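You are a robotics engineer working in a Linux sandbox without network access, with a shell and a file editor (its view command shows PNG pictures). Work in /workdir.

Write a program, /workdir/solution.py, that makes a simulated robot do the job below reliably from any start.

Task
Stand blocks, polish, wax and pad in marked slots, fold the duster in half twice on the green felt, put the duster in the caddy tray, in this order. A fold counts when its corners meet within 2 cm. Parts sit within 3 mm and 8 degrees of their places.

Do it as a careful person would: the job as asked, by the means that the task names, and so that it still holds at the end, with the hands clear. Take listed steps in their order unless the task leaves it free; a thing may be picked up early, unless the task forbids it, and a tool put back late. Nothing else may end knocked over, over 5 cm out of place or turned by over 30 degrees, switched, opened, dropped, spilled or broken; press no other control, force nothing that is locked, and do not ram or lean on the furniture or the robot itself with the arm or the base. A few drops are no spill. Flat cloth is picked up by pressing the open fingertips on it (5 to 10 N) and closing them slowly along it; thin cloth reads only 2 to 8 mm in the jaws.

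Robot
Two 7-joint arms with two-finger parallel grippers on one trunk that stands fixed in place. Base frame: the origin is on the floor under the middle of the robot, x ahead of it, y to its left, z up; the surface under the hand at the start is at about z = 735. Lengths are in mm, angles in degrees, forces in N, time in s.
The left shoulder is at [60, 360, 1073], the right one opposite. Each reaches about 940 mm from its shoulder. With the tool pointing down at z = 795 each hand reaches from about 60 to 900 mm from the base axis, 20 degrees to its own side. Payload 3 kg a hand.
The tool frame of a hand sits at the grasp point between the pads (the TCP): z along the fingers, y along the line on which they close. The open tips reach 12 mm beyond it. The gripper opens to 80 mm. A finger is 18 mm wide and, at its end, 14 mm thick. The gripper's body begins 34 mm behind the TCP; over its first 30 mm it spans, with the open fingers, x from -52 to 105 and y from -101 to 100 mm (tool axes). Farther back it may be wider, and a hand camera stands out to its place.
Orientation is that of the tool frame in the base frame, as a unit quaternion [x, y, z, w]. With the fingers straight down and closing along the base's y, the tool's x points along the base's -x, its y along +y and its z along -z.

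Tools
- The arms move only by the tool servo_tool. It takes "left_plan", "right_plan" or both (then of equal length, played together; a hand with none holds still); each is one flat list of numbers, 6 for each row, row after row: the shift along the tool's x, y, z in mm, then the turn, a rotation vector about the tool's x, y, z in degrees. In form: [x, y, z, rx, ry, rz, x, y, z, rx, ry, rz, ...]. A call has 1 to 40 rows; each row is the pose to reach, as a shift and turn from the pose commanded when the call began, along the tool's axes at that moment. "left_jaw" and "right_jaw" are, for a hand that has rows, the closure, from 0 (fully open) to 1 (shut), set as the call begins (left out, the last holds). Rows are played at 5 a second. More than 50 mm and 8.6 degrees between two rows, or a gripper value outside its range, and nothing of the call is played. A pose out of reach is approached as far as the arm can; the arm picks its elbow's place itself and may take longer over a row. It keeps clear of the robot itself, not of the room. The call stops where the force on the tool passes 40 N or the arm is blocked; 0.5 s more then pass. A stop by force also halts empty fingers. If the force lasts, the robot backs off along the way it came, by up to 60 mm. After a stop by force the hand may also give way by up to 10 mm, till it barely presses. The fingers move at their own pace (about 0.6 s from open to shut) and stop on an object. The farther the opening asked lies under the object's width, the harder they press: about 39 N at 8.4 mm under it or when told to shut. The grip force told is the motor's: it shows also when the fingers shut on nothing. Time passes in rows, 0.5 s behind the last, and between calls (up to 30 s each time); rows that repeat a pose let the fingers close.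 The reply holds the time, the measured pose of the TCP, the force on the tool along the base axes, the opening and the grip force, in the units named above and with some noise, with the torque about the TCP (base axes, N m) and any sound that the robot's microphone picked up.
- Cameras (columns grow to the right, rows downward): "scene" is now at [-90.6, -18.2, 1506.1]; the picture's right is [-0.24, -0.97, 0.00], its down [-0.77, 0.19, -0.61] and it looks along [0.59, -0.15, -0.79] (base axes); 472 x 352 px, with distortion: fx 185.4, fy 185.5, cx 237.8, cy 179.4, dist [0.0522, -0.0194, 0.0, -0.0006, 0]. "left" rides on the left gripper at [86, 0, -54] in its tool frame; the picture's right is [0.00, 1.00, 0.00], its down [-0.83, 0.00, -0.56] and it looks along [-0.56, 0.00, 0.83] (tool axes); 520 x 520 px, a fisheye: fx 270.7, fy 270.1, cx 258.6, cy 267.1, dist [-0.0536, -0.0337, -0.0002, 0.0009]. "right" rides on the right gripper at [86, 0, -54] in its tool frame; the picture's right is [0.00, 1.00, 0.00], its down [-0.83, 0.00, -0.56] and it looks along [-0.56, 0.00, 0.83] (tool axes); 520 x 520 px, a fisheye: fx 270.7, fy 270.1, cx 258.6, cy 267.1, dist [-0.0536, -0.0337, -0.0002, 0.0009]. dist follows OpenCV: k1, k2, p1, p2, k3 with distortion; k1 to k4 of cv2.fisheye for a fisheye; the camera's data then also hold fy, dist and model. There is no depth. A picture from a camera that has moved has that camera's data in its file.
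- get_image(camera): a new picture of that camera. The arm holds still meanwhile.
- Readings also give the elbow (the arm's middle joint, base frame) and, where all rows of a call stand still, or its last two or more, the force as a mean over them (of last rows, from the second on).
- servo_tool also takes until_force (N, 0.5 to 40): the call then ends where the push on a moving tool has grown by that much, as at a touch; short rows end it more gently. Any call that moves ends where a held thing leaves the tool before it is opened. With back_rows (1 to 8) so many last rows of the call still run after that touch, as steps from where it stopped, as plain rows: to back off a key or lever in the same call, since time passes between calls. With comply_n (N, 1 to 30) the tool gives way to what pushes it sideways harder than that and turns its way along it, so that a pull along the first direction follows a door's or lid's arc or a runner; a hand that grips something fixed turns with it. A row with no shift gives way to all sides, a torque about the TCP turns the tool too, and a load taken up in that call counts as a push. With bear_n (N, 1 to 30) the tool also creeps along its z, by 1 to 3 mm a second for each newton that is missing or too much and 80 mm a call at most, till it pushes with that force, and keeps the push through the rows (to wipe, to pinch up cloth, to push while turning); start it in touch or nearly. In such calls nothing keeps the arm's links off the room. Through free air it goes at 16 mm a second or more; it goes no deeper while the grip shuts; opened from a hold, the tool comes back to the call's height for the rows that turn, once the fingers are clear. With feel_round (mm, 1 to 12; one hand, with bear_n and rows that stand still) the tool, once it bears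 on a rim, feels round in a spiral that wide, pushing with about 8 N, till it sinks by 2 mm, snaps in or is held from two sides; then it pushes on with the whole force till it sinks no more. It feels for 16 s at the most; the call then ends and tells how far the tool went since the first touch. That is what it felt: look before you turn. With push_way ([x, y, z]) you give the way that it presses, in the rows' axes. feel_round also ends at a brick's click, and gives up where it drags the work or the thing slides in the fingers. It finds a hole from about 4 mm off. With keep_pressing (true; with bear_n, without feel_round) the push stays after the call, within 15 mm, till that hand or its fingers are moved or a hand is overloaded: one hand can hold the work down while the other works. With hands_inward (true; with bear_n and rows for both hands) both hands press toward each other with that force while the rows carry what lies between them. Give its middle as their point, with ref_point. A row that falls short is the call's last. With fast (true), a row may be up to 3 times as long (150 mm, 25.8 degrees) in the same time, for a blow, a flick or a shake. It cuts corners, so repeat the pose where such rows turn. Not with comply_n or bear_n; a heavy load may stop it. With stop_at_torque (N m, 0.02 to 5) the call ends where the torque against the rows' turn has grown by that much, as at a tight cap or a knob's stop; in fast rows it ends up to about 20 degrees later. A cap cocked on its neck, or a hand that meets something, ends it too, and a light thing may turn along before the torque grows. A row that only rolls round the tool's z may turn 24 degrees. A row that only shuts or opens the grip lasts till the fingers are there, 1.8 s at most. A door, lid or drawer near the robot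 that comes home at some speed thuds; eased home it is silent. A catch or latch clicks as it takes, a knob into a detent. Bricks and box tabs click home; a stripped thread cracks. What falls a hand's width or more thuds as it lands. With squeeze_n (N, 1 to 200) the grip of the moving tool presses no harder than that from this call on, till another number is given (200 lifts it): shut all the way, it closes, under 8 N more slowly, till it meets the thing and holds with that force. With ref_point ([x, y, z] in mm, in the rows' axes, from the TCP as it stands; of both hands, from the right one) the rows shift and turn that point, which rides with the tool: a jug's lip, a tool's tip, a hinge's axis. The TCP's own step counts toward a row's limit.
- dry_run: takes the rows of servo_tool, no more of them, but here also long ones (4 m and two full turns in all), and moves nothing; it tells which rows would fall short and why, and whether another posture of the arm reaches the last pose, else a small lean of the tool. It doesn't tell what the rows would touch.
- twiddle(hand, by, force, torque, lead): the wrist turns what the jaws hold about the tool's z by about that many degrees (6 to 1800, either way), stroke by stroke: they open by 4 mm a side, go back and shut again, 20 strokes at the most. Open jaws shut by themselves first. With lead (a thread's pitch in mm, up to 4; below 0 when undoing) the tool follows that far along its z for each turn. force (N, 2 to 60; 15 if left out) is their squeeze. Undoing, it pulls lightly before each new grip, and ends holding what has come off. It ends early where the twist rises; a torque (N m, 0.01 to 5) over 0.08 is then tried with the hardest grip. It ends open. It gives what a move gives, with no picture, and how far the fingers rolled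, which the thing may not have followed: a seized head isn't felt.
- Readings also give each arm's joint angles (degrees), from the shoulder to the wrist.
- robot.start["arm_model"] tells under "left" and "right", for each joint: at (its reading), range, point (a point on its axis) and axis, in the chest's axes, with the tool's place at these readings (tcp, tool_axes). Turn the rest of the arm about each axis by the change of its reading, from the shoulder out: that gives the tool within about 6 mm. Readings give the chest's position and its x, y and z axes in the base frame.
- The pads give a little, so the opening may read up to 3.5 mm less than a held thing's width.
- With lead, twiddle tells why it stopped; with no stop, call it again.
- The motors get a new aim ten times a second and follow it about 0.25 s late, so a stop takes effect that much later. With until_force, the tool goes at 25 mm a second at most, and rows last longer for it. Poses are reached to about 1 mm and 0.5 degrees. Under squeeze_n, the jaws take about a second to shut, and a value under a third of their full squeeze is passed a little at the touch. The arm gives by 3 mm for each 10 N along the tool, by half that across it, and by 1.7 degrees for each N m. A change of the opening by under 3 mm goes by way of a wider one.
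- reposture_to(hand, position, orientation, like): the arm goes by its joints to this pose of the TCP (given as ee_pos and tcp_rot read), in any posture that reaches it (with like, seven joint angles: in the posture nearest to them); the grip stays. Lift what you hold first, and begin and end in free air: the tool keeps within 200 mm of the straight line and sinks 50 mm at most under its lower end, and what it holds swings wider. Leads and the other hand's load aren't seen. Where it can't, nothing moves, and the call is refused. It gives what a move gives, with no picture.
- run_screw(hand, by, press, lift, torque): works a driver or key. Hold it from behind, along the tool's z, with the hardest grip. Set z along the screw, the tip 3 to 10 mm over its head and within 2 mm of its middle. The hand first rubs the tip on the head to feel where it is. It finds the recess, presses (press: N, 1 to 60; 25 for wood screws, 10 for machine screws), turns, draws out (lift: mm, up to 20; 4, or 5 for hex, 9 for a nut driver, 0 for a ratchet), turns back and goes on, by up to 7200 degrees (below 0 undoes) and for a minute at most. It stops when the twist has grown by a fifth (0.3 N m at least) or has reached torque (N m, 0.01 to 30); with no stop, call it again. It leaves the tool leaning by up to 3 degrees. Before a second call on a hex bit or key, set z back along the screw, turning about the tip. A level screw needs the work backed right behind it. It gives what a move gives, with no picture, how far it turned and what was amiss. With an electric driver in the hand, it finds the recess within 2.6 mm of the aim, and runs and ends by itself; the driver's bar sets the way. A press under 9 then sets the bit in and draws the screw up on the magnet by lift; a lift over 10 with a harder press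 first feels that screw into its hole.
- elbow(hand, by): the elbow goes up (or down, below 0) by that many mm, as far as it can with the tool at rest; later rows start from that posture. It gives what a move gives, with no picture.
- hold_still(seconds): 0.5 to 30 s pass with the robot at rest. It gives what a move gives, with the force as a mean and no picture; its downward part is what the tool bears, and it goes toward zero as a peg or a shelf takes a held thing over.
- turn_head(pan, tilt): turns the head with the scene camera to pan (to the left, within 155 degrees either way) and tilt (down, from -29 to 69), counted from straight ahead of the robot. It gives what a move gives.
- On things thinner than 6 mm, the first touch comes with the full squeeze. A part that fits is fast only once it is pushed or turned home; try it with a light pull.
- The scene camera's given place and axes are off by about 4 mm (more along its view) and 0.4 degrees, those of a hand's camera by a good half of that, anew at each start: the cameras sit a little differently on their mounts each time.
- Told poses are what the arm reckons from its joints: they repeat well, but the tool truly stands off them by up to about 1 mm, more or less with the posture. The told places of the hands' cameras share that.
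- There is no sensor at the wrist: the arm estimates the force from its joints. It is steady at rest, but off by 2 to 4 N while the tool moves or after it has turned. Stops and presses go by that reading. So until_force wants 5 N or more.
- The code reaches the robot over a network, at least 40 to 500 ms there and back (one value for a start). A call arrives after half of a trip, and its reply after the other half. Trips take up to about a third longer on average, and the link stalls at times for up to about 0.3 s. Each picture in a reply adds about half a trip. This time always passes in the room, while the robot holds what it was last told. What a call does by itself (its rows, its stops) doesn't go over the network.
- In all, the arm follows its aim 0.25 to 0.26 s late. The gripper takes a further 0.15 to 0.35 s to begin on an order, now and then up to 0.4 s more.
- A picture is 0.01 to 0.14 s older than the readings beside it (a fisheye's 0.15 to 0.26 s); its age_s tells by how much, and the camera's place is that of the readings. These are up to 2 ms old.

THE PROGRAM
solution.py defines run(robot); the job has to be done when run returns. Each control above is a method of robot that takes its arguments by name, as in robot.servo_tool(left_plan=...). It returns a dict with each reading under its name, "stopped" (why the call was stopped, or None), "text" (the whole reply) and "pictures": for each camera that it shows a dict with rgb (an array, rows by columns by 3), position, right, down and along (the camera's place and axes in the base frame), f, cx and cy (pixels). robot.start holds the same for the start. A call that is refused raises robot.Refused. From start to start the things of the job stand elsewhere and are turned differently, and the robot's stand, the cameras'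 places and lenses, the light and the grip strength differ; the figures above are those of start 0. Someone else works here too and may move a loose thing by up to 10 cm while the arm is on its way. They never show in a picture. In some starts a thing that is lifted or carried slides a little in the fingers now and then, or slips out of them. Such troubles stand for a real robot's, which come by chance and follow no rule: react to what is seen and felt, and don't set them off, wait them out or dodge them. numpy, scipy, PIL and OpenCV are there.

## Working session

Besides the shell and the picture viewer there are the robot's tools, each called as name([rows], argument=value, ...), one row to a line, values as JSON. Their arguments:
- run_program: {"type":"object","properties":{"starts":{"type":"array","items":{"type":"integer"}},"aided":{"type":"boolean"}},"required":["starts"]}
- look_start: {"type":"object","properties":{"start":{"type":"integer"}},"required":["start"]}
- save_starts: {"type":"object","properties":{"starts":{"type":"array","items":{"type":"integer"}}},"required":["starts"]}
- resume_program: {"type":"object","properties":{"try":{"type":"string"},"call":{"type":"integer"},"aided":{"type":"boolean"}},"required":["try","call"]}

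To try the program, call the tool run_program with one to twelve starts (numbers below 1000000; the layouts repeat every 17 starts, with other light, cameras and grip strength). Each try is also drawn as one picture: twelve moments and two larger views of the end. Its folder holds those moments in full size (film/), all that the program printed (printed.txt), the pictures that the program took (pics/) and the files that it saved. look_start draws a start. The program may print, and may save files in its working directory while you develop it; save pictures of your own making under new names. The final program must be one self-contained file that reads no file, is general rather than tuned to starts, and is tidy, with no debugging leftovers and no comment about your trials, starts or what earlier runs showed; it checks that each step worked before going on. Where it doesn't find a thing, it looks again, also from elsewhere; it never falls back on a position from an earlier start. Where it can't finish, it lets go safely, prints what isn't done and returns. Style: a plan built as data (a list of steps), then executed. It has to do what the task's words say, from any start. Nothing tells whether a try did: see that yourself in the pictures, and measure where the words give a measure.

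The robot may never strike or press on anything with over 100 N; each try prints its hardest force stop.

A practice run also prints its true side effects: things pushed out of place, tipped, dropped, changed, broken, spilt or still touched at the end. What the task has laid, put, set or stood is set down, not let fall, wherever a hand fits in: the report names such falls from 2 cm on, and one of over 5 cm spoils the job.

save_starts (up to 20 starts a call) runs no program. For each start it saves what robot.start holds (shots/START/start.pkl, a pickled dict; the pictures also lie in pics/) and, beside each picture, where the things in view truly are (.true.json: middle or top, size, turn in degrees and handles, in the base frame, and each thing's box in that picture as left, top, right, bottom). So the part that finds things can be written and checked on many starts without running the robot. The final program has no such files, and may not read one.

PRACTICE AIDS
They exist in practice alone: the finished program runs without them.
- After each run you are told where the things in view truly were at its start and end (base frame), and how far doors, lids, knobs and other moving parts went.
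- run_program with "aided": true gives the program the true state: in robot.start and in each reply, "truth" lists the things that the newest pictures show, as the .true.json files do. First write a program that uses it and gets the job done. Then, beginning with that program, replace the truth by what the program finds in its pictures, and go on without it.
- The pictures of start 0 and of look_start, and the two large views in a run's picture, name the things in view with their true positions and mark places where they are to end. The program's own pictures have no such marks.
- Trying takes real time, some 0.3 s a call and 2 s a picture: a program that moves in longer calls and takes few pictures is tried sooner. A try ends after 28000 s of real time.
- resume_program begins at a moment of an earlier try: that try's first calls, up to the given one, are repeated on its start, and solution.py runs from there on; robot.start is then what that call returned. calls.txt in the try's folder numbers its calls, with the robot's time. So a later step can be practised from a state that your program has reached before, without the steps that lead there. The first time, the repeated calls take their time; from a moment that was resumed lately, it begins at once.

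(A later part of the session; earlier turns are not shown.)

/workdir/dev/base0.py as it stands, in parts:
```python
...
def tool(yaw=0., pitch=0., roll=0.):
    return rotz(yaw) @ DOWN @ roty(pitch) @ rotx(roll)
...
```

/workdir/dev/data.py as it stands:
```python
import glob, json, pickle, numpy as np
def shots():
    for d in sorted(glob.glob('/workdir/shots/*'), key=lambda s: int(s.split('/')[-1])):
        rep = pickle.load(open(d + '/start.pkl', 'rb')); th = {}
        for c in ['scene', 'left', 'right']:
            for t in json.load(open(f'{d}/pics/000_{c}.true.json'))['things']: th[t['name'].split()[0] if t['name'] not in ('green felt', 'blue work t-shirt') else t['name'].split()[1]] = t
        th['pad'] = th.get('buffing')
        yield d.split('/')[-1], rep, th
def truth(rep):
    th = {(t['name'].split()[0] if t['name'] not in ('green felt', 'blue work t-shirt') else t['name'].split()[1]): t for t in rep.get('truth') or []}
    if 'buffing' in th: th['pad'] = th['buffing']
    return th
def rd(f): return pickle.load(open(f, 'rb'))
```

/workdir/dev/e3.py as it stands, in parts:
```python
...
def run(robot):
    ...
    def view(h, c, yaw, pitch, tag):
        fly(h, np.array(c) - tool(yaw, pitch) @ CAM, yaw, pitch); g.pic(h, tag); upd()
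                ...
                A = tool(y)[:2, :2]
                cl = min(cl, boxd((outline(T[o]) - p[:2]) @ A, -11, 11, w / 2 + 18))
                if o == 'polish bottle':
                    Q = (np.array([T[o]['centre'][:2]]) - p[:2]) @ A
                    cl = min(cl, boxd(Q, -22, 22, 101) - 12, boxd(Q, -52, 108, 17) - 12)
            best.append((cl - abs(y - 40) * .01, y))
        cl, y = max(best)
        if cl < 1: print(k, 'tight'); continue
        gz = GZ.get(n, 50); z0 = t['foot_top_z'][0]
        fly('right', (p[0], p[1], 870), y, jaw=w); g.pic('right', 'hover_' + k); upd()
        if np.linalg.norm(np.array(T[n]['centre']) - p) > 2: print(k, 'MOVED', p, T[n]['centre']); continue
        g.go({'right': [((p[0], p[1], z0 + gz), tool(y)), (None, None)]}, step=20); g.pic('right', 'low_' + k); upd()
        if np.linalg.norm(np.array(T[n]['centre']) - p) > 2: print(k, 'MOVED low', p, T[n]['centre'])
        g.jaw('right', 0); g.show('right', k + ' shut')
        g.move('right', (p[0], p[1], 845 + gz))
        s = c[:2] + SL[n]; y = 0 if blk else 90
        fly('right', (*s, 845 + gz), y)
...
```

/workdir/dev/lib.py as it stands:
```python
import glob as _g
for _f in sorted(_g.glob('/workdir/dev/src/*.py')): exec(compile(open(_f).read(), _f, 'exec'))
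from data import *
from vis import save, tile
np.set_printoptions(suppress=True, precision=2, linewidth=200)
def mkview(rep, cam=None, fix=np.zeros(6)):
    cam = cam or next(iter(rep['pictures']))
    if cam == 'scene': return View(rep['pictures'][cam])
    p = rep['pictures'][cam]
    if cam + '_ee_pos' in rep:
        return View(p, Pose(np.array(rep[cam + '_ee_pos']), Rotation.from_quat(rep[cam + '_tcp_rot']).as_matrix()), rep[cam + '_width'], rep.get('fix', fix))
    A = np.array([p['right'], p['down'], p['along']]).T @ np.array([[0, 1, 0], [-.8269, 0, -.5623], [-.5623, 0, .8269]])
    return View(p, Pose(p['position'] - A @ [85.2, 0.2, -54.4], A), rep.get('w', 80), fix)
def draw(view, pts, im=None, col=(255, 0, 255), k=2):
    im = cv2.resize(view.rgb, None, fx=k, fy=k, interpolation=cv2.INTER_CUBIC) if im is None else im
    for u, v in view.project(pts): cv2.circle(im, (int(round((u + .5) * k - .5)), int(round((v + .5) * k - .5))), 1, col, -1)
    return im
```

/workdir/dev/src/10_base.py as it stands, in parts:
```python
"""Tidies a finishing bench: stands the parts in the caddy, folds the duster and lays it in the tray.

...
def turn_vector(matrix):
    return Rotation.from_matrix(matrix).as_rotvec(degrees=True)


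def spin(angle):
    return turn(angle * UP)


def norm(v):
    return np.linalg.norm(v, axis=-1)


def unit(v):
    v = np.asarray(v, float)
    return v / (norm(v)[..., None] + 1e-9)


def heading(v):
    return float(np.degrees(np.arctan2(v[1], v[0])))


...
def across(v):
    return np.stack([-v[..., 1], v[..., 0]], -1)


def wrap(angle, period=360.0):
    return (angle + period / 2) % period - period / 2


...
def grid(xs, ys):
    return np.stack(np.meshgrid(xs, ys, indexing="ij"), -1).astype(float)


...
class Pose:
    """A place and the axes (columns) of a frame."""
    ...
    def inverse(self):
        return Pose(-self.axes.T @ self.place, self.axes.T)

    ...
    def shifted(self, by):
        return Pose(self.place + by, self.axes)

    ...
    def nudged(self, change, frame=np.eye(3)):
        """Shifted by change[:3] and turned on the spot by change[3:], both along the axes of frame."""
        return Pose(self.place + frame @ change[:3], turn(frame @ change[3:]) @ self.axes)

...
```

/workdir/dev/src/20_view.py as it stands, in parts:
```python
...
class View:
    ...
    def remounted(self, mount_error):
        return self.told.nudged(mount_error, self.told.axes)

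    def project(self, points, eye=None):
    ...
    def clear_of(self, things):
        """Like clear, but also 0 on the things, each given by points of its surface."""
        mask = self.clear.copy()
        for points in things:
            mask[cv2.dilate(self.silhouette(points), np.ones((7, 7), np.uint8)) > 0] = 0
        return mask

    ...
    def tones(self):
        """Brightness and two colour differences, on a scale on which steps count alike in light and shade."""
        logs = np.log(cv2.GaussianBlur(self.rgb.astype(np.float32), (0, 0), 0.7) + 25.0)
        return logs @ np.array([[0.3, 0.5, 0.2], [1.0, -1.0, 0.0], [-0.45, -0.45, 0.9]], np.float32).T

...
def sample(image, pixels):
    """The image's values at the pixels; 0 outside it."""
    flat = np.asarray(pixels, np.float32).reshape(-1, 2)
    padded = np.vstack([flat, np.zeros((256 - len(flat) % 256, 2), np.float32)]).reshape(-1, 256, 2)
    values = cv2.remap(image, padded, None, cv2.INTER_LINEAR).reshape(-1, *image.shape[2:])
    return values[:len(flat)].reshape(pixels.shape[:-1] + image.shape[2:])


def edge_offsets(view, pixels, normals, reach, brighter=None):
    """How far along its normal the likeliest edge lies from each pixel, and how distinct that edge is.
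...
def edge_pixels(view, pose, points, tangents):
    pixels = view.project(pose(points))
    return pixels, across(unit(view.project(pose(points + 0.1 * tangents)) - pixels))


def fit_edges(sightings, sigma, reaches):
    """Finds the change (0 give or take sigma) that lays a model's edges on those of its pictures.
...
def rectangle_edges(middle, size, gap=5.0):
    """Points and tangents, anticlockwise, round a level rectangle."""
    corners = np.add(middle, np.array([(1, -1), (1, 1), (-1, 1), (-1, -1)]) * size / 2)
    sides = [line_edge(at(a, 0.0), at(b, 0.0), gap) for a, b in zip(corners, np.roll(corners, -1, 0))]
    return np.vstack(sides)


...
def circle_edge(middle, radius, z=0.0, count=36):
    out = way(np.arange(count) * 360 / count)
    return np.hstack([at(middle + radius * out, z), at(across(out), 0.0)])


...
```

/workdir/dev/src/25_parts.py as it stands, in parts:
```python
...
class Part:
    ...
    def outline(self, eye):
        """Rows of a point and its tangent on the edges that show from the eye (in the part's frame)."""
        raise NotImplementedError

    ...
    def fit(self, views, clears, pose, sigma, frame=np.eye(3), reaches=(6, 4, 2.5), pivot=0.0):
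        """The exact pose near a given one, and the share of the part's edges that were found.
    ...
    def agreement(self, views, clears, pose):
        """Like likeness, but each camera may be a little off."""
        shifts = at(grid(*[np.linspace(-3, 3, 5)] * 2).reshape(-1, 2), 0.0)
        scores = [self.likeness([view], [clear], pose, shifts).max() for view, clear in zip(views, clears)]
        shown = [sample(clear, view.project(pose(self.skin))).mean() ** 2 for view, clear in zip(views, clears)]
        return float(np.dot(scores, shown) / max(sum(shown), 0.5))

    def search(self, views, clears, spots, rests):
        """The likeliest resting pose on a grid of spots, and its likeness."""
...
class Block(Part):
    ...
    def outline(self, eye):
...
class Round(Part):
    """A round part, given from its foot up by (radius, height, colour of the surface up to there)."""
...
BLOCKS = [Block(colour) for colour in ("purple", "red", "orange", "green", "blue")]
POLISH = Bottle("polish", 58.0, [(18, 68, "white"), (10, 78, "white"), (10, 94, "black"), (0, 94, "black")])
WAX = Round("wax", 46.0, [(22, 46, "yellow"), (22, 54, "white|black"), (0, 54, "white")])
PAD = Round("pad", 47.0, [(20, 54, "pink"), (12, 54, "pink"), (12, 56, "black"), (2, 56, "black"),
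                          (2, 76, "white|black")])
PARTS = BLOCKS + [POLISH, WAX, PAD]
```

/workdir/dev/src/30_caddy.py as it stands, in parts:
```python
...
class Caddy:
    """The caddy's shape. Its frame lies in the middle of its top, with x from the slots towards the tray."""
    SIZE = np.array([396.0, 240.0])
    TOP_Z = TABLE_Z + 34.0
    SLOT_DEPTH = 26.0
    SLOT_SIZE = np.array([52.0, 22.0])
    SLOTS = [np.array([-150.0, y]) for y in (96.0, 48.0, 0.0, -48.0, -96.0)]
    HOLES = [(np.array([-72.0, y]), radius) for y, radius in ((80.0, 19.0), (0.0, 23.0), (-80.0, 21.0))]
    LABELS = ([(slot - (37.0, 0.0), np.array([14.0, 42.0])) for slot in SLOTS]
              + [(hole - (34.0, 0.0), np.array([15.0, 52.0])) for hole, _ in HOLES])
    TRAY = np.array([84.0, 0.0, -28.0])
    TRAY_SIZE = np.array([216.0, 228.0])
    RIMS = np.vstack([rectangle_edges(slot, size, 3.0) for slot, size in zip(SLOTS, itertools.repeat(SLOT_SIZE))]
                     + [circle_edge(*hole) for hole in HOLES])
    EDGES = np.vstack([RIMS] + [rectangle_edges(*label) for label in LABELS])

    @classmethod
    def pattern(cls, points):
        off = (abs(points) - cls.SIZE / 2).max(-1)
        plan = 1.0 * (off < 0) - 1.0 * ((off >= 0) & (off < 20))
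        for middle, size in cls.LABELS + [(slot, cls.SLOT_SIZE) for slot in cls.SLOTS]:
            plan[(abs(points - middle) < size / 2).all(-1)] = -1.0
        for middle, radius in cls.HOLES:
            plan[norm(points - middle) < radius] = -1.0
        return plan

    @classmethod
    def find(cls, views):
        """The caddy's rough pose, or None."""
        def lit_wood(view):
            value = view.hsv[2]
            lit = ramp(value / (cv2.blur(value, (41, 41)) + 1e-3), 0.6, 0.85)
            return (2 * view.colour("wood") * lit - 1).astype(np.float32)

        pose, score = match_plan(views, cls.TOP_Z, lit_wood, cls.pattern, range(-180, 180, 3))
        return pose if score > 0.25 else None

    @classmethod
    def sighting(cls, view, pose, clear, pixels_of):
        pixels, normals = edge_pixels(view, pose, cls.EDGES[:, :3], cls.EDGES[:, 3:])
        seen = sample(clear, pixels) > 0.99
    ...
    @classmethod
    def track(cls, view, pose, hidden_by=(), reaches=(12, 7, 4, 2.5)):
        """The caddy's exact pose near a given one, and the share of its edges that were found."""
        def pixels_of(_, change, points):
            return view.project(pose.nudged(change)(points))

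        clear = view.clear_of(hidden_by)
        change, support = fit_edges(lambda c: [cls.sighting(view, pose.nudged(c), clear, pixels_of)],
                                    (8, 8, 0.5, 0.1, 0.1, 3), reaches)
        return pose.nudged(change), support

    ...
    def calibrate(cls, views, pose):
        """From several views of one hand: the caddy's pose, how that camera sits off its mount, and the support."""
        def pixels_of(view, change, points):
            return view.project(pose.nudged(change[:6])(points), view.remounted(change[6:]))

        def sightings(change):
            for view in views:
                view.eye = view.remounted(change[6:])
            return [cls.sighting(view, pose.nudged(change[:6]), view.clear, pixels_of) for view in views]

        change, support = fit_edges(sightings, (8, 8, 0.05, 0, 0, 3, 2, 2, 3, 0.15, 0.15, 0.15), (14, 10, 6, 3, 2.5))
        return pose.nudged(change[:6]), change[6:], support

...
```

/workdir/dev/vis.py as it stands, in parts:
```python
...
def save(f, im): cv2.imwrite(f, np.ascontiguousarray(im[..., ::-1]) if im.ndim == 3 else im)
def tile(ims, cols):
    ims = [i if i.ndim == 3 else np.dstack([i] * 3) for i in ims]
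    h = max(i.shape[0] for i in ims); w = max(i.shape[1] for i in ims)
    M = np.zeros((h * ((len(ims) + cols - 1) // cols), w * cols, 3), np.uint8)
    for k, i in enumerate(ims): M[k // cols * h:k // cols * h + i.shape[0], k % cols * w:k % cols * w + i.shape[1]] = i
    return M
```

```bash
cd /workdir/dev; python3 - <<'EOF'
import re
f='src/30_caddy.py'; s=open(f).read()
s=s.replace('[-150.0, y]','[-151.0, y]').replace('[-72.0, y]','[-71.0, y]').replace('(37.0, 0.0)','(36.7, 0.0)').replace('(34.0, 0.0)','(34.7, 0.0)')
s=s.replace('''    @classmethod
    def sighting(''','''    @classmethod
    def snap(cls, view, pose, clear):
        """The pose near a given one that best lays the slots on the picture's dark patches."""
        rims, out = cls.RIMS[::3, :3], at(-across(cls.RIMS[::3, 3:]), 0.0)
        shifts = at(grid(*[np.arange(-21, 22, 2.0)] * 2).reshape(-1, 2), 0.0)
        brightness = np.ascontiguousarray(view.tones[..., 0])
        guesses = []
        for yaw in np.arange(-7.5, 7.6, 1.5):
            turned = Pose(pose.place, spin(yaw) @ pose.axes)
            outer, inner = (view.project(turned(rims + side * out) + shifts[:, None]) for side in (2.5, -2.5))
            contrast = np.clip(sample(brightness, outer) - sample(brightness, inner), -0.5, 0.5)
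            scores = (contrast * sample(clear, inner)).sum(1)
            guesses.append((scores.max(), turned.shifted(shifts[scores.argmax()])))
        return max(guesses, key=lambda guess: guess[0])[1]

    @classmethod
    def sighting(''')
s=s.replace('''hidden_by=(), reaches=(12, 7, 4, 2.5)):''','''hidden_by=()):''').replace('''        clear = view.clear_of(hidden_by)
''','''        clear = view.clear_of(hidden_by)
        pose = cls.snap(view, Pose(at(pose.place, cls.TOP_Z), spin(heading(pose.axes[:, 0]))), clear)
''').replace('(8, 8, 0.5, 0.1, 0.1, 3), reaches)','(8, 8, 0.7, 0.15, 0.15, 3), (6, 4, 2.5))')
s=s.replace('''        change, support = fit_edges(sightings, (8, 8, 0.05, 0, 0, 3, 2, 2, 3, 0.15, 0.15, 0.15), (14, 10, 6, 3, 2.5))''','''        pose = cls.snap(views[0], pose, views[0].clear)
        change, support = fit_edges(sightings, (8, 8, 0, 0, 0, 3, 1, 1, 3, 0.1, 0.1, 0.1), (12, 10, 6, 3, 2.5))''')
open(f,'w').write(s)
EOF
cat > t1.py <<'EOF'
from lib import *
import time
N=dict(zip('purple red orange green blue polish wax pad'.split(),PARTS))
def tpose(k,t): return Pose(np.array([*t['centre'][:2],t['foot_top_z'][0]]),spin(t['yaw']+90))
res=[];ims=[]
for d in (17,21,25):
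    reps=[rd(f) for f in sorted(glob.glob(f'../runs/005_start{d}/*cal.pkl'))]; V=[mkview(r) for r in reps]
    c=Caddy.find(V); p,fix,sup=Caddy.calibrate(V,c)
    print(p.place-truth(reps[0])['finishing']['centre'],heading(p.axes[:,0]),fix,sup)
    for fs in (0.99,0.995,1.005,1.01):
        V2=[mkview(r) for r in reps]
        for v in V2: v.focal=v.focal*fs
        o=Caddy.calibrate(V2,c); print('    f',fs,o[1],round(o[2],3))
    for v in V:
        q,s=Caddy.track(v,p); print('   ',q.place-p.place,turn_vector(q.axes),round(s,2))
        feats=[rectangle_edges(s,Caddy.SLOT_SIZE,3.) for s in Caddy.SLOTS]+[circle_edge(*h) for h in Caddy.HOLES]+[rectangle_edges(*l) for l in Caddy.LABELS]
        row=[]
        for i,E in enumerate(feats):
            px,n=edge_pixels(v,q,E[:,:3],E[:,3:]); o,w=edge_offsets(v,px,n,3,np.full(len(E),i<8)); out=-across(E[:,3:5])
            sc=((v.project(q(E[:,:3]+at(out,0.)))-px)*n).sum(1); mm=o/sc
            row.append([np.median(mm[out@dd>.8]) for dd in ((1,0),(-1,0),(0,1),(0,-1))])
        res.append(row)
    for f in sorted(glob.glob(f'../runs/005_start{d}/*held*.pkl')):
        r=rd(f); k=f.split('_')[-1][:-4].replace('buffing','pad'); part=N[k]; r['w']=part.width; v=mkview(r,None,fix); th=truth(r)
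        hid=[N[j] and tpose(j,th[j])(N[j].skin) for j in N if j in th and th[j]['centre'][1]<-250]
        q,s=Caddy.track(v,p,hid)
        g=Pose(v.tool.place-(v.tool.place[2]-th[k]['foot_top_z'][0])*UP,np.eye(3))
        o,s2=part.fit([v],[v.clear],g,(2,.5,1,.5,3,.5),v.tool.axes,pivot=part.grip_height)
        print(k,'caddy',q.place-th['finishing']['centre']-(0,0,17),round(s,2),'part',o(part.height/2*UP)-th[k]['centre'],turn_vector(o.axes),round(s2,2),round(part.agreement([v],[v.clear],o),2))
        if d==21 and k in ('green','polish','wax','pad'): ims.append(draw(v,o(part.outline(o.inverse(v.eye.place))[:,:3]),draw(v,q(Caddy.EDGES[:,:3]),col=(0,255,255)))[400:920,340:700])
print(np.median(res,0).T)
save('/tmp/a.png',tile(ims,4))
EOF
python3 t1.py
```

```text
[-0.01 -0.95 17.  ] -0.13276783617717497 [-0.15 -0.19 -7.44 -0.04  0.14 -0.1 ] 0.9084415584415585
    f 0.99 [-0.15 -0.28 -5.23 -0.06  0.15 -0.08] 0.909
    f 0.995 [-0.16 -0.24 -6.34 -0.05  0.15 -0.09] 0.909
    f 1.005 [-0.13 -0.16 -8.53 -0.04  0.14 -0.11] 0.912
    f 1.01 [-0.1  -0.12 -9.61 -0.04  0.13 -0.11] 0.912
    [ 0.46  0.13 -0.07] [-0.02 -0.02 -0.04] 0.91
    [-0.03  0.39 -0.23] [ 0.05  0.09 -0.03] 0.95
    [-0.2  -0.11 -0.42] [-0.11  0.09 -0.18] 0.92
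purple caddy [ 0.82 -2.36  0.45] 0.9 part [ 0.6  -0.62  0.51] [-0.17  1.14 -0.09] 0.98 0.41
orange caddy [ 0.41 -0.98  0.5 ] 0.85 part [ 1.03 -0.58  0.56] [ 0.17 -0.68 -0.14] 0.95 0.37
green caddy [ 1.16 -0.88  0.88] 0.85 part [ 0.37 -0.26  0.07] [ 0.1   0.04 -0.19] 0.95 0.43
polish caddy [-0.62 -2.4   1.15] 0.89 part [-0.66  0.41  1.19] [-1.71  0.2  -0.01] 0.67 0.67
wax caddy [-0.78 -0.53  1.  ] 0.93 part [-0.48 -0.37  1.35] [ 0.52 -0.01  0.  ] 0.65 0.65
pad caddy [-0.43  0.56  0.97] 0.92 part [ 0.19 -0.39  0.6 ] [-0.06 -0.05  0.  ] 0.59 0.58
[-0.84  0.01 17.  ] -0.32016344783351386 [ 0.87 -0.3  -2.21 -0.07 -0.06  0.07] 0.9032047089601046
    f 0.99 [ 0.84 -0.39 -0.04 -0.08 -0.05  0.07] 0.9
    f 0.995 [ 0.86 -0.36 -1.12 -0.07 -0.06  0.07] 0.903
    f 1.005 [ 0.88 -0.27 -3.27 -0.06 -0.07  0.07] 0.896
    f 1.01 [ 0.85 -0.22 -4.33 -0.06 -0.06  0.06] 0.897
    [ 0.33  0.4  -0.22] [-0.04 -0.03 -0.24] 0.92
    [-0.33 -0.04 -0.28] [ 0.08  0.11 -0.35] 0.93
    [ 0.01 -0.33 -0.09] [-0.12  0.07 -0.41] 0.92
purple caddy [-0.61 -2.2   0.74] 0.9 part [-0.67  0.92  0.32] [ 0.08 -0.32 -0.25] 0.87 0.42
red caddy [-0.73 -1.09  0.71] 0.86 part [-0.51  1.14  0.3 ] [ 0.01  1.42 -0.3 ] 0.95 0.46
green caddy [0.3  0.5  0.55] 0.85 part [-0.19  0.42 -0.01] [ 0.01 -0.58 -0.19] 0.91 0.4
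blue caddy [0.63 1.03 0.39] 0.84 part [-0.76  0.95  0.59] [ 0.16  0.16 -0.22] 0.93 0.48
polish caddy [-1.65 -1.28  0.79] 0.91 part [-0.79  1.07  1.75] [-2.15 -0.06  0.01] 0.7 0.67
wax caddy [-1.48  0.8   0.76] 0.89 part [-0.64  0.65  2.08] [ 0.94 -0.01  0.  ] 0.84 0.63
pad caddy [-14.1  -21.39  -0.15] 0.19 part [-0.97  0.96 -0.13] [ 0.21 -0.15 -0.  ] 0.62 0.53
[ 0.07 -0.83 17.  ] -0.03931042040790813 [ 0.32 -0.68 -3.27 -0.    0.01  0.1 ] 0.8779527559055118
    f 0.99 [ 0.3  -0.74 -1.2  -0.01  0.02  0.1 ] 0.87
    f 0.995 [ 0.32 -0.71 -2.23 -0.    0.01  0.1 ] 0.875
    f 1.005 [ 0.31 -0.61 -4.3   0.01  0.    0.09] 0.882
    f 1.01 [ 0.29 -0.55 -5.34  0.01  0.    0.09] 0.881
    [ 0.15  0.19 -0.14] [ 0.01 -0.05 -0.01] 0.88
    [-0.2  -0.24 -0.08] [ 0.03  0.07 -0.15] 0.88
    [-0.   -0.19 -0.25] [-0.1   0.02 -0.09] 0.88
purple caddy [ 1.   -2.52  0.03] 0.9 part [ 0.57 -0.19  0.58] [-0.19  1.22 -0.13] 0.94 0.41
red caddy [ 1.13 -1.79  0.21] 0.86 part [ 0.46 -0.76 -0.25] [-0.02 -0.09 -0.24] 0.89 0.45
orange caddy [ 1.5  -1.3  -0.04] 0.78 part [ 0.2  -1.22  0.43] [ 0.31 -0.9  -0.18] 0.91 0.42
green caddy [0.2  1.45 0.56] 0.79 part [ 0.42 -0.73 -0.03] [ 0.07  0.8  -0.14] 0.96 0.44
blue caddy [1.64 0.49 0.02] 0.74 part [-0.16 -0.49  0.49] [ 0.18 -1.03 -0.11] 0.86 0.41
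wax caddy [-0.28 -0.65  0.35] 0.88 part [ 0.08 -1.53  0.93] [ 0.27 -0.23 -0.  ] 0.72 0.6
pad caddy [  4.87 -24.34   0.09] 0.12 part [ 0.04 -1.    0.12] [ 0.33 -0.02 -0.  ] 0.6 0.52
[[-0.09 -0.13 -0.09 -0.11 -0.09  0.24  0.33  0.28 -0.59 -0.79 -0.47 -0.97 -0.59  0.96  0.84  0.84]
 [ 0.16  0.19  0.21  0.23  0.12 -0.64 -0.37 -0.42  0.27  0.78 -0.76  0.08 -0.14  0.03 -0.01  0.06]
 [-0.39 -0.23 -0.03 -0.17 -0.11 -0.73 -0.13  0.32  0.11 -0.12  0.08 -0.59 -0.36 -0.12 -0.41  0.12]
 [-0.1  -0.14 -0.09 -0.17 -0.4   0.28 -0.06 -0.49 -0.41 -0.48 -0.13 -0.24  0.24  0.14 -0.45 -0.12]]
```

View /tmp/a.png

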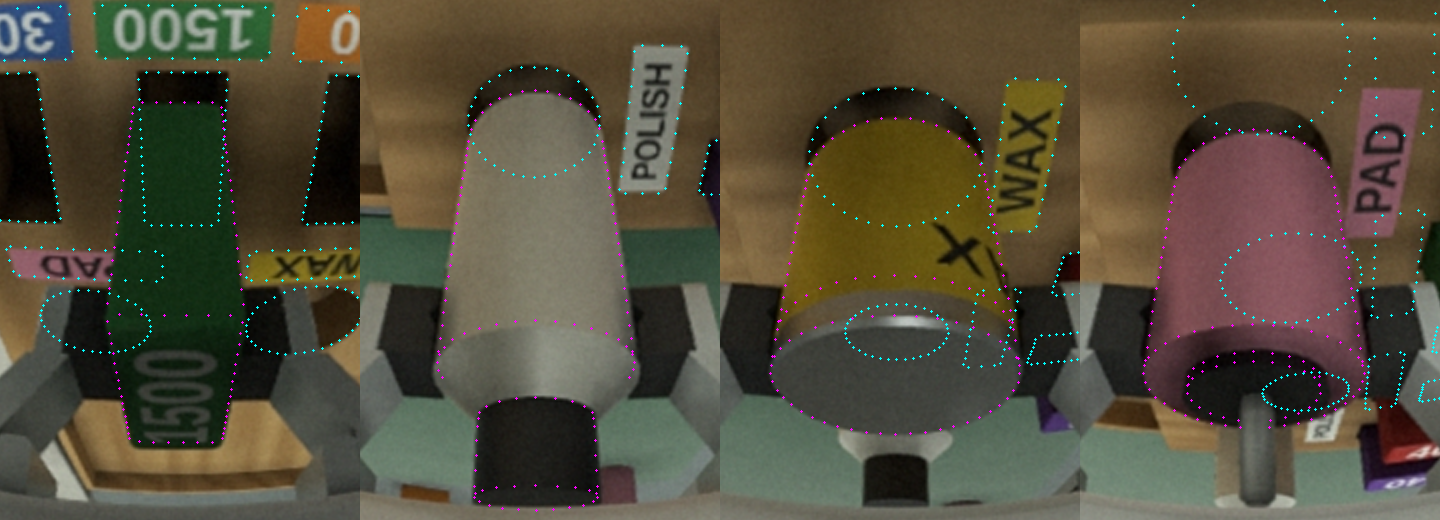

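```bash
cd /workdir/dev; cat > t2.py <<'EOF'
from lib import *
N=dict(zip('purple red orange green blue polish wax pad'.split(),PARTS))
def tpose(k,t): return Pose(np.array([*t['centre'][:2],t['foot_top_z'][0]]),spin(t['yaw']+90))
names='sx sp sl sw hx hp hp2 r0 r1 r2 lx ll lw mx ml mw hy lz'.split()
m0=np.array([-151,47.3,52,22,-71,78.7,78.7,19,23,21,-187.7,14,41.5,-105.3,15.5,51.5,0,0.])
U=rectangle_edges(np.zeros(2),np.array([40.,40]),4.); U[:,:2]/=40
def model(m):
    sx,sp,sl,sw,hx,hp,hp2,r0,r1,r2,lx,ll,lw,mx,ml,mw,hy,lz=m
    def R(x,y,a,b,z=0): E=U.copy(); E[:,:2]=E[:,:2]*(a,b)+(x,y); E[:,2]=z; return E
    rim=np.vstack([R(sx,sp*i,sl,sw) for i in range(-2,3)]+[circle_edge(np.array([hx,y]),r) for y,r in((hp,r0),(hy,r1),(-hp2,r2))])
    return np.vstack([rim]+[R(lx,sp*i,ll,lw,lz) for i in range(-2,3)]+[R(mx,y,ml,mw,lz) for y in (hp,hy,-hp2)]),len(rim)
items=[];base=[]
for i,d in enumerate((17,21,25)):
    fs=sorted(glob.glob(f'../runs/005_start{d}/*cal.pkl')); V=[mkview(rd(f)) for f in fs]
    p,fix,sup=Caddy.calibrate(V,Caddy.find(V)); base.append((p,fix))
    fs+=sorted(glob.glob(f'../runs/005_start{d}/*held*.pkl'))[:1 if d!=25 else 9]+(glob.glob(f'../runs/005_start{d}/*done*.pkl') if d==25 else [])
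    for f in fs:
        r=rd(f); k=f.split('_')[-1][:-4].replace('buffing','pad'); r['w']=N[k].width+4 if k in N else 80; v=mkview(r,None,fix); th=truth(r)
        items.append((i,v,v.clear_of([tpose(j,th[j])(N[j].skin) for j in N if j in th and th[j]['centre'][1]<-250])))
n=len(m0)
def sight(c):
    out=[]
    for j,(i,v,clear) in enumerate(items):
        def px(c,tan=0,i=i,j=j,v=v):
            E,_=model(m0+c[:n]); a=c[n+12*i:n+12*i+12]; b=c[n+36+6*j:n+42+6*j]
            return v.project(base[i][0].nudged(a[:6])(E[:,:3]+tan*E[:,3:]),v.remounted(base[i][1]+a[6:]+b))
        p=px(c); nr=across(unit(px(c,.1)-p)); seen=sample(clear,p)>.99
        out.append((v,lambda c,px=px,seen=seen:px(c)[seen],nr[seen],(np.arange(len(p))<model(m0)[1])[seen]))
    return out
c,s=fit_edges(sight,[1]*n+[3,3,0.05,0,0,1,1,1,3,.1,.1,.1]*3+[.1,.1,.1,.02,.02,.02]*len(items),(4,3,2))
print(s,dict(zip(names,(m0+c[:n]).round(2).tolist())))
for i in range(3): a=c[n+12*i:n+12*i+12]; print(base[i][0].nudged(a[:6]).place,base[i][1]+a[6:])
FIX=[base[i][1]+c[n+12*i+6:n+12*i+12] for i in range(3)]
def prof(k,m):
    return {'polish':lambda:Round('',0,[(m[0],m[1],'white'),(m[2],m[3],'white'),(m[2],m[4],'black'),(0,m[4],'black')]),
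     'wax':lambda:Round('',0,[(m[0],m[1],'yellow'),(m[0],m[2],'white'),(0,m[2],'white')]),
     'pad':lambda:Round('',0,[(m[0],m[1],'pink'),(m[2],m[1],'pink'),(m[2],m[3],'black'),(2,m[3],'black')])}[k]()
for k,m in (('polish',[18,70,10,79,94]),('wax',[22,49,54]),('pad',[20,50,13,54])):
    obs=[]
    for i,d in enumerate((17,21,25)):
        for f in glob.glob(f'../runs/005_start{d}/*_{k.replace("pad","buffing")}.pkl'):
            if 'done' in f: continue
            r=rd(f); r['w']=N[k].width+(0 if 'held' in f else 16); obs.append((mkview(r,None,FIX[i]),tpose(k,truth(r)[k])))
    def sc(m):
        P=prof(k,m); t=0
        for v,p in obs:
            o,s=P.fit([v],[v.clear],p,(1,1,.15,.1,.1,0),reaches=(5,3)); E=P.outline(o.inverse(v.eye.place)); px,nr=edge_pixels(v,o,E[:,:3],E[:,3:]); of,w=edge_offsets(v,px,nr,3); t+=np.mean(w*np.exp(-of**2/2))
        return t/len(obs)
    m=np.array(m,float)
    for st in (1,.5):
        for j in range(1,len(m)):
            m=max([m+np.eye(len(m))[j]*st*a for a in (0,-2,-1,1,2)],key=sc)
    print(k,m,sc(m))
EOF
time python3 t2.py
```

```text
0.9810410965475227 {'sx': -150.5, 'sp': 47.05, 'sl': 51.1, 'sw': 21.11, 'hx': -71.38, 'hp': 78.06, 'hp2': 78.15, 'r0': 18.34, 'r1': 22.51, 'r2': 20.43, 'lx': -187.56, 'll': 14.96, 'lw': 40.65, 'mx': -105.42, 'ml': 15.71, 'mw': 50.54, 'hy': 0.03, 'lz': 0.6}
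[ 542.41 -486.85  769.  ] [-0.35 -0.53 -4.15 -0.11  0.16 -0.16]
[ 491.5  -435.69  769.  ] [ 0.63 -0.7   1.1  -0.14  0.03 -0.08]
[ 592.64 -486.73  769.01] [ 0.11 -0.93 -0.18 -0.1   0.05  0.05]
polish [18.  70.5 10.  78.5 94.5] 0.7403613536310018
wax [22.  48.5 53.5] 0.7347646981656072
pad [20.  52.5 13.  55.5] 0.7601359884443254
real	0m13.088s
user	0m13.237s
sys	0m0.409s
```

```bash
cd /workdir/dev; grep -c felt ../runs/005_start25/printed.txt; python3 - <<'EOF'
f='src/30_caddy.py'; s=open(f).read()
a=s.index('    SLOT_SIZE'); b=s.index('    TRAY =')
s=s[:a]+'''    SLOT_SIZE = np.array([51.1, 21.1])
    SLOTS = [np.array([-150.5, y]) for y in (94.0, 47.0, 0.0, -47.0, -94.0)]
    HOLES = [(np.array([-71.4, y]), radius) for y, radius in ((78.0, 18.5), (0.0, 22.5), (-78.0, 20.5))]
    LABELS = ([(slot - (37.0, 0.0), np.array([15.0, 40.7])) for slot in SLOTS]
              + [(hole - (34.0, 0.0), np.array([15.7, 50.6])) for hole, _ in HOLES])
'''+s[b:]
s=s.replace('[rectangle_edges(*label) for label in LABELS]','[rectangle_edges(*label) + (0, 0, 0.6, 0, 0, 0) for label in LABELS]')
a=s.index('        def pixels_of(_, change'); b=s.index('    @classmethod\n    def calibrate')
s=s[:a]+'''        def refined(guess):
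            def pixels_of(_, change, points):
                return view.project(guess.nudged(change)(points))

            change, support = fit_edges(lambda c: [cls.sighting(view, guess.nudged(c), clear, pixels_of)],
                                        (5, 5, 0.7, 0.15, 0.15, 2), (7, 4, 2.5))
            return guess.nudged(change), support

        clear = view.clear_of(hidden_by)
        level = Pose(at(pose.place, cls.TOP_Z), spin(heading(pose.axes[:, 0])))
        fits = [refined(level)]
        if fits[0][1] < 0.7:
            fits.append(refined(cls.snap(view, level, clear)))
        return max(fits, key=lambda fit: fit[1])

'''+s[b:]
open(f,'w').write(s)
f='src/25_parts.py'; s=open(f).read()
s=s.replace('(18, 68, "white")','(18, 70, "white")').replace('[(22, 46, "yellow"), (22, 54, "white|black"), (0, 54, "white")]','[(22, 48.5, "yellow"), (22, 53.5, "white|black"), (0, 53.5, "white|black")]').replace('[(20, 54, "pink"), (12, 54, "pink"), (12, 56, "black")','[(20, 52, "pink"), (13, 53, "pink"), (13, 56, "black")').replace('"pad", 47.0','"pad", 46.0')
open(f,'w').write(s)
EOF
sed -i '/for fs in/,+3d' t1.py; python3 t1.py | grep -v '^    \[' | head -24
cat > t3.py <<'EOF'
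from lib import *
import time
N=dict(zip('purple red orange green blue polish wax pad'.split(),PARTS))
sets=[(d,[mkview(rd(f)) for f in sorted(glob.glob(f'../runs/005_start{d}/*survey.pkl'))],truth(rd(f'../runs/005_start{d}/p001_left_survey.pkl'))) for d in (17,21,25)]
sets+=[(s,[mkview(r,c) for c in ('left','right')],th) for s,r,th in shots()]
for s,V,th in sets:
    t=time.time(); f=np.array(th['felt']['top']); spots=at(grid(np.arange(-260,330,4),np.arange(-200,440,4))+f[:2],736.)
    o=[]
    for k,P in N.items():
        p,sc=P.search(V,[v.clear for v in V],spots,P.rests[:1]); e=norm(p.place[:2]-th[k]['centre'][:2])
        o.append('%s %.0f/%.0f %.2f%s'%(k[:3],e,abs(wrap(heading(p.axes[:,0])-th[k]['yaw']-90,180))*(P in BLOCKS),sc,'!!' if e>8 else ''))
    print(s,' | '.join(o),round(time.time()-t,1))
EOF
python3 t3.py
```

```text
1
[ 0.43 -0.87 17.  ] -0.04736804723088757 [-0.31 -0.46 -3.96 -0.08  0.15 -0.2 ] 0.9891373801916933
purple caddy [ 0.52 -0.51 -0.15] 1.0 part [ 1.14 -0.76 -0.59] [-0.02  0.06 -0.03] 0.93 0.51
orange caddy [ 0.11 -0.85 -0.17] 1.0 part [ 1.9  -0.68 -0.15] [ 0.08  0.52 -0.08] 1.0 0.39
green caddy [ 0.69 -1.43  0.16] 1.0 part [ 1.28 -0.4  -0.65] [ 0.14  1.23 -0.14] 0.99 0.44
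polish caddy [ 0.1  -0.99  0.53] 1.0 part [-0.6  -1.08  1.09] [0.77 0.23 0.  ] 0.94 0.74
wax caddy [ 0.06 -1.09  0.18] 0.96 part [-0.61  0.17 -0.28] [0.87 0.09 0.  ] 0.98 0.71
pad caddy [ 0.59 -1.5   0.18] 0.97 part [ 0.15 -0.6   0.38] [ 0.48  0.   -0.  ] 0.88 0.65
[-0.45  0.04 17.  ] -0.3144345106488841 [ 0.68 -0.67  1.17 -0.13 -0.03  0.09] 0.9884393063583815
purple caddy [-1.06 -0.45  0.06] 0.99 part [ 0.44  0.77 -0.9 ] [-0.    1.13 -0.17] 0.93 0.48
red caddy [-1.06 -0.46 -0.11] 0.99 part [ 0.08  0.96 -0.85] [ 0.1   0.15 -0.2 ] 0.93 0.51
green caddy [-0.27 -0.33  0.02] 1.0 part [ 0.49  0.24 -0.46] [ 0.12  0.82 -0.09] 0.93 0.42
blue caddy [ 0.09 -0.4  -0.21] 0.98 part [ 0.37  0.82 -0.58] [ 0.07  1.77 -0.18] 0.98 0.52
polish caddy [-1.05  0.29  0.01] 0.95 part [-0.69  0.17  1.12] [0.02 0.11 0.  ] 0.91 0.7
wax caddy [-0.51 -0.28  0.23] 0.89 part [-0.45  1.54 -0.01] [ 1.15 -0.09 -0.  ] 1.0 0.74
pad caddy [-0.21 -0.25 -0.05] 0.98 part [-1.11  0.85 -0.45] [ 1.   -0.21 -0.  ] 0.82 0.62
[ 0.51 -1.02 17.  ] -0.12012623750763274 [ 0.27 -0.69 -0.11 -0.02 -0.01  0.15] 0.9619354838709677
purple caddy [ 0.35 -0.8  -0.12] 0.97 part [ 0.99 -0.24 -0.07] [-0.03  0.09 -0.09] 0.83 0.44
red caddy [ 0.65 -1.13 -0.11] 1.0 part [ 1.12 -0.87 -0.68] [ 0.08  0.23 -0.19] 0.9 0.47
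orange caddy [ 0.74 -1.18  0.04] 0.99 part [ 1.32 -1.29 -0.19] [ 0.29  0.73 -0.15] 0.95 0.44
green caddy [ 0.77 -1.19 -0.12] 0.99 part [ 1.07 -0.84 -0.56] [ 0.06  0.29 -0.12] 0.94 0.45
blue caddy [ 0.77 -0.83 -0.26] 0.93 part [ 0.68 -0.6   0.41] [-0.02  0.83 -0.09] 0.94 0.47
wax caddy [ 0.43 -1.36  0.23] 0.96 part [ 0.05 -0.82 -0.45] [ 0.76 -0.13 -0.  ] 0.89 0.71
pad caddy [ 0.71 -1.15  0.01] 1.0 part [-0.12 -0.67 -0.03] [ 0.68 -0.02 -0.  ] 0.76 0.62
[[ 0.08  0.04  0.04  0.05  0.05 -0.07  0.03 -0.01 -0.17 -0.26  0.03 -0.42 -0.12  0.02 -0.13 -0.13]
17 pur 2/0 0.62 | red 3/1 0.47 | ora 2/1 0.39 | gre 3/2 0.40 | blu 7/0 0.43 | pol 5/0 0.57 | wax 363/0 0.10!! | pad 3/0 0.66 2.4
21 pur 2/1 0.63 | red 1/3 0.45 | ora 2/2 0.40 | gre 3/1 0.32 | blu 2/1 0.55 | pol 1/0 0.62 | wax 193/0 0.14!! | pad 2/0 0.73 2.1
25 pur 2/2 0.57 | red 3/2 0.39 | ora 2/2 0.44 | gre 1/1 0.52 | blu 2/0 0.57 | pol 3/0 0.56 | wax 175/0 0.13!! | pad 3/0 0.69 2.1
0 pur 2/2 0.58 | red 2/1 0.53 | ora 2/1 0.47 | gre 4/6 0.40 | blu 1/2 0.54 | pol 456/0 0.31!! | wax 383/0 0.17!! | pad 2/0 0.72 1.7
1 pur 2/2 0.56 | red 5/3 0.34 | ora 6/2 0.35 | gre 3/4 0.36 | blu 3/1 0.55 | pol 2/0 0.64 | wax 225/0 0.17!! | pad 2/0 0.47 1.7
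2 pur 5/0 0.64 | red 3/5 0.43 | ora 4/1 0.52 | gre 3/1 0.42 | blu 9/23 0.45!! | pol 2/0 0.55 | wax 320/0 0.15!! | pad 4/0 0.66 1.7
3 pur 5/1 0.56 | red 52/69 0.24!! | ora 6/1 0.47 | gre 6/0 0.33 | blu 39/2 0.08!! | pol 4/0 0.73 | wax 273/0 0.13!! | pad 5/0 0.72 1.6
4 pur 1/2 0.58 | red 2/6 0.42 | ora 3/2 0.44 | gre 10/4 0.02!! | blu 2/5 0.47 | pol 18/0 0.17!! | wax 132/0 0.12!! | pad 2/0 0.61 1.7
5 pur 2/3 0.60 | red 5/7 0.62 | ora 4/1 0.43 | gre 30/27 0.27!! | blu 4/4 0.42 | pol 298/0 0.11!! | wax 148/0 0.09!! | pad 2/0 0.63 1.4
6 pur 3/0 0.54 | red 4/0 0.46 | ora 4/4 0.54 | gre 6/2 0.34 | blu 5/1 0.56 | pol 4/0 0.62 | wax 152/0 0.13!! | pad 4/0 0.78 1.7
7 pur 5/2 0.58 | red 2/7 0.45 | ora 2/1 0.39 | gre 2/2 0.48 | blu 6/1 0.52 | pol 2/0 0.54 | wax 316/0 0.19!! | pad 4/0 0.65 1.6
8 pur 3/0 0.57 | red 2/0 0.40 | ora 2/1 0.46 | gre 2/1 0.53 | blu 4/2 0.57 | pol 3/0 0.54 | wax 121/0 0.14!! | pad 3/0 0.70 1.5
9 pur 2/2 0.58 | red 2/3 0.48 | ora 3/1 0.36 | gre 1/1 0.50 | blu 3/3 0.43 | pol 2/0 0.43 | wax 233/0 0.10!! | pad 4/0 0.69 1.7
10 pur 2/0 0.49 | red 3/1 0.61 | ora 2/0 0.34 | gre 2/2 0.41 | blu 2/1 0.57 | pol 2/0 0.57 | wax 174/0 0.16!! | pad 2/0 0.71 1.3
11 pur 5/0 0.62 | red 3/3 0.26 | ora 1/3 0.31 | gre 5/10 0.57 | blu 4/4 0.61 | pol 4/0 0.54 | wax 282/0 0.14!! | pad 199/0 0.06!! 1.2
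12 pur 3/0 0.64 | red 2/2 0.44 | ora 463/50 0.02!! | gre 403/40 0.04!! | blu 3/1 0.58 | pol 3/0 0.76 | wax 340/0 0.10!! | pad 2/0 0.52 1.5
13 pur 5/3 0.56 | red 19/0 0.36!! | ora 7/3 0.46 | gre 2/0 0.39 | blu 6/0 0.55 | pol 4/0 0.61 | wax 118/0 0.13!! | pad 3/0 0.70 1.6
14 pur 2/3 0.56 | red 2/10 0.47 | ora 3/1 0.43 | gre 3/0 0.39 | blu 1/1 0.63 | pol 4/0 0.54 | wax 154/0 0.10!! | pad 9/0 0.14!! 1.5
15 pur 1/0 0.52 | red 2/2 0.52 | ora 3/0 0.56 | gre 1/2 0.36 | blu 2/4 0.48 | pol 246/0 0.29!! | wax 305/0 0.14!! | pad 2/0 0.67 1.6
16 pur 3/1 0.58 | red 6/2 0.35 | ora 2/7 0.27 | gre 3/0 0.45 | blu 3/2 0.56 | pol 80/0 0.24!! | wax 202/0 0.13!! | pad 2/0 0.69 1.4
```

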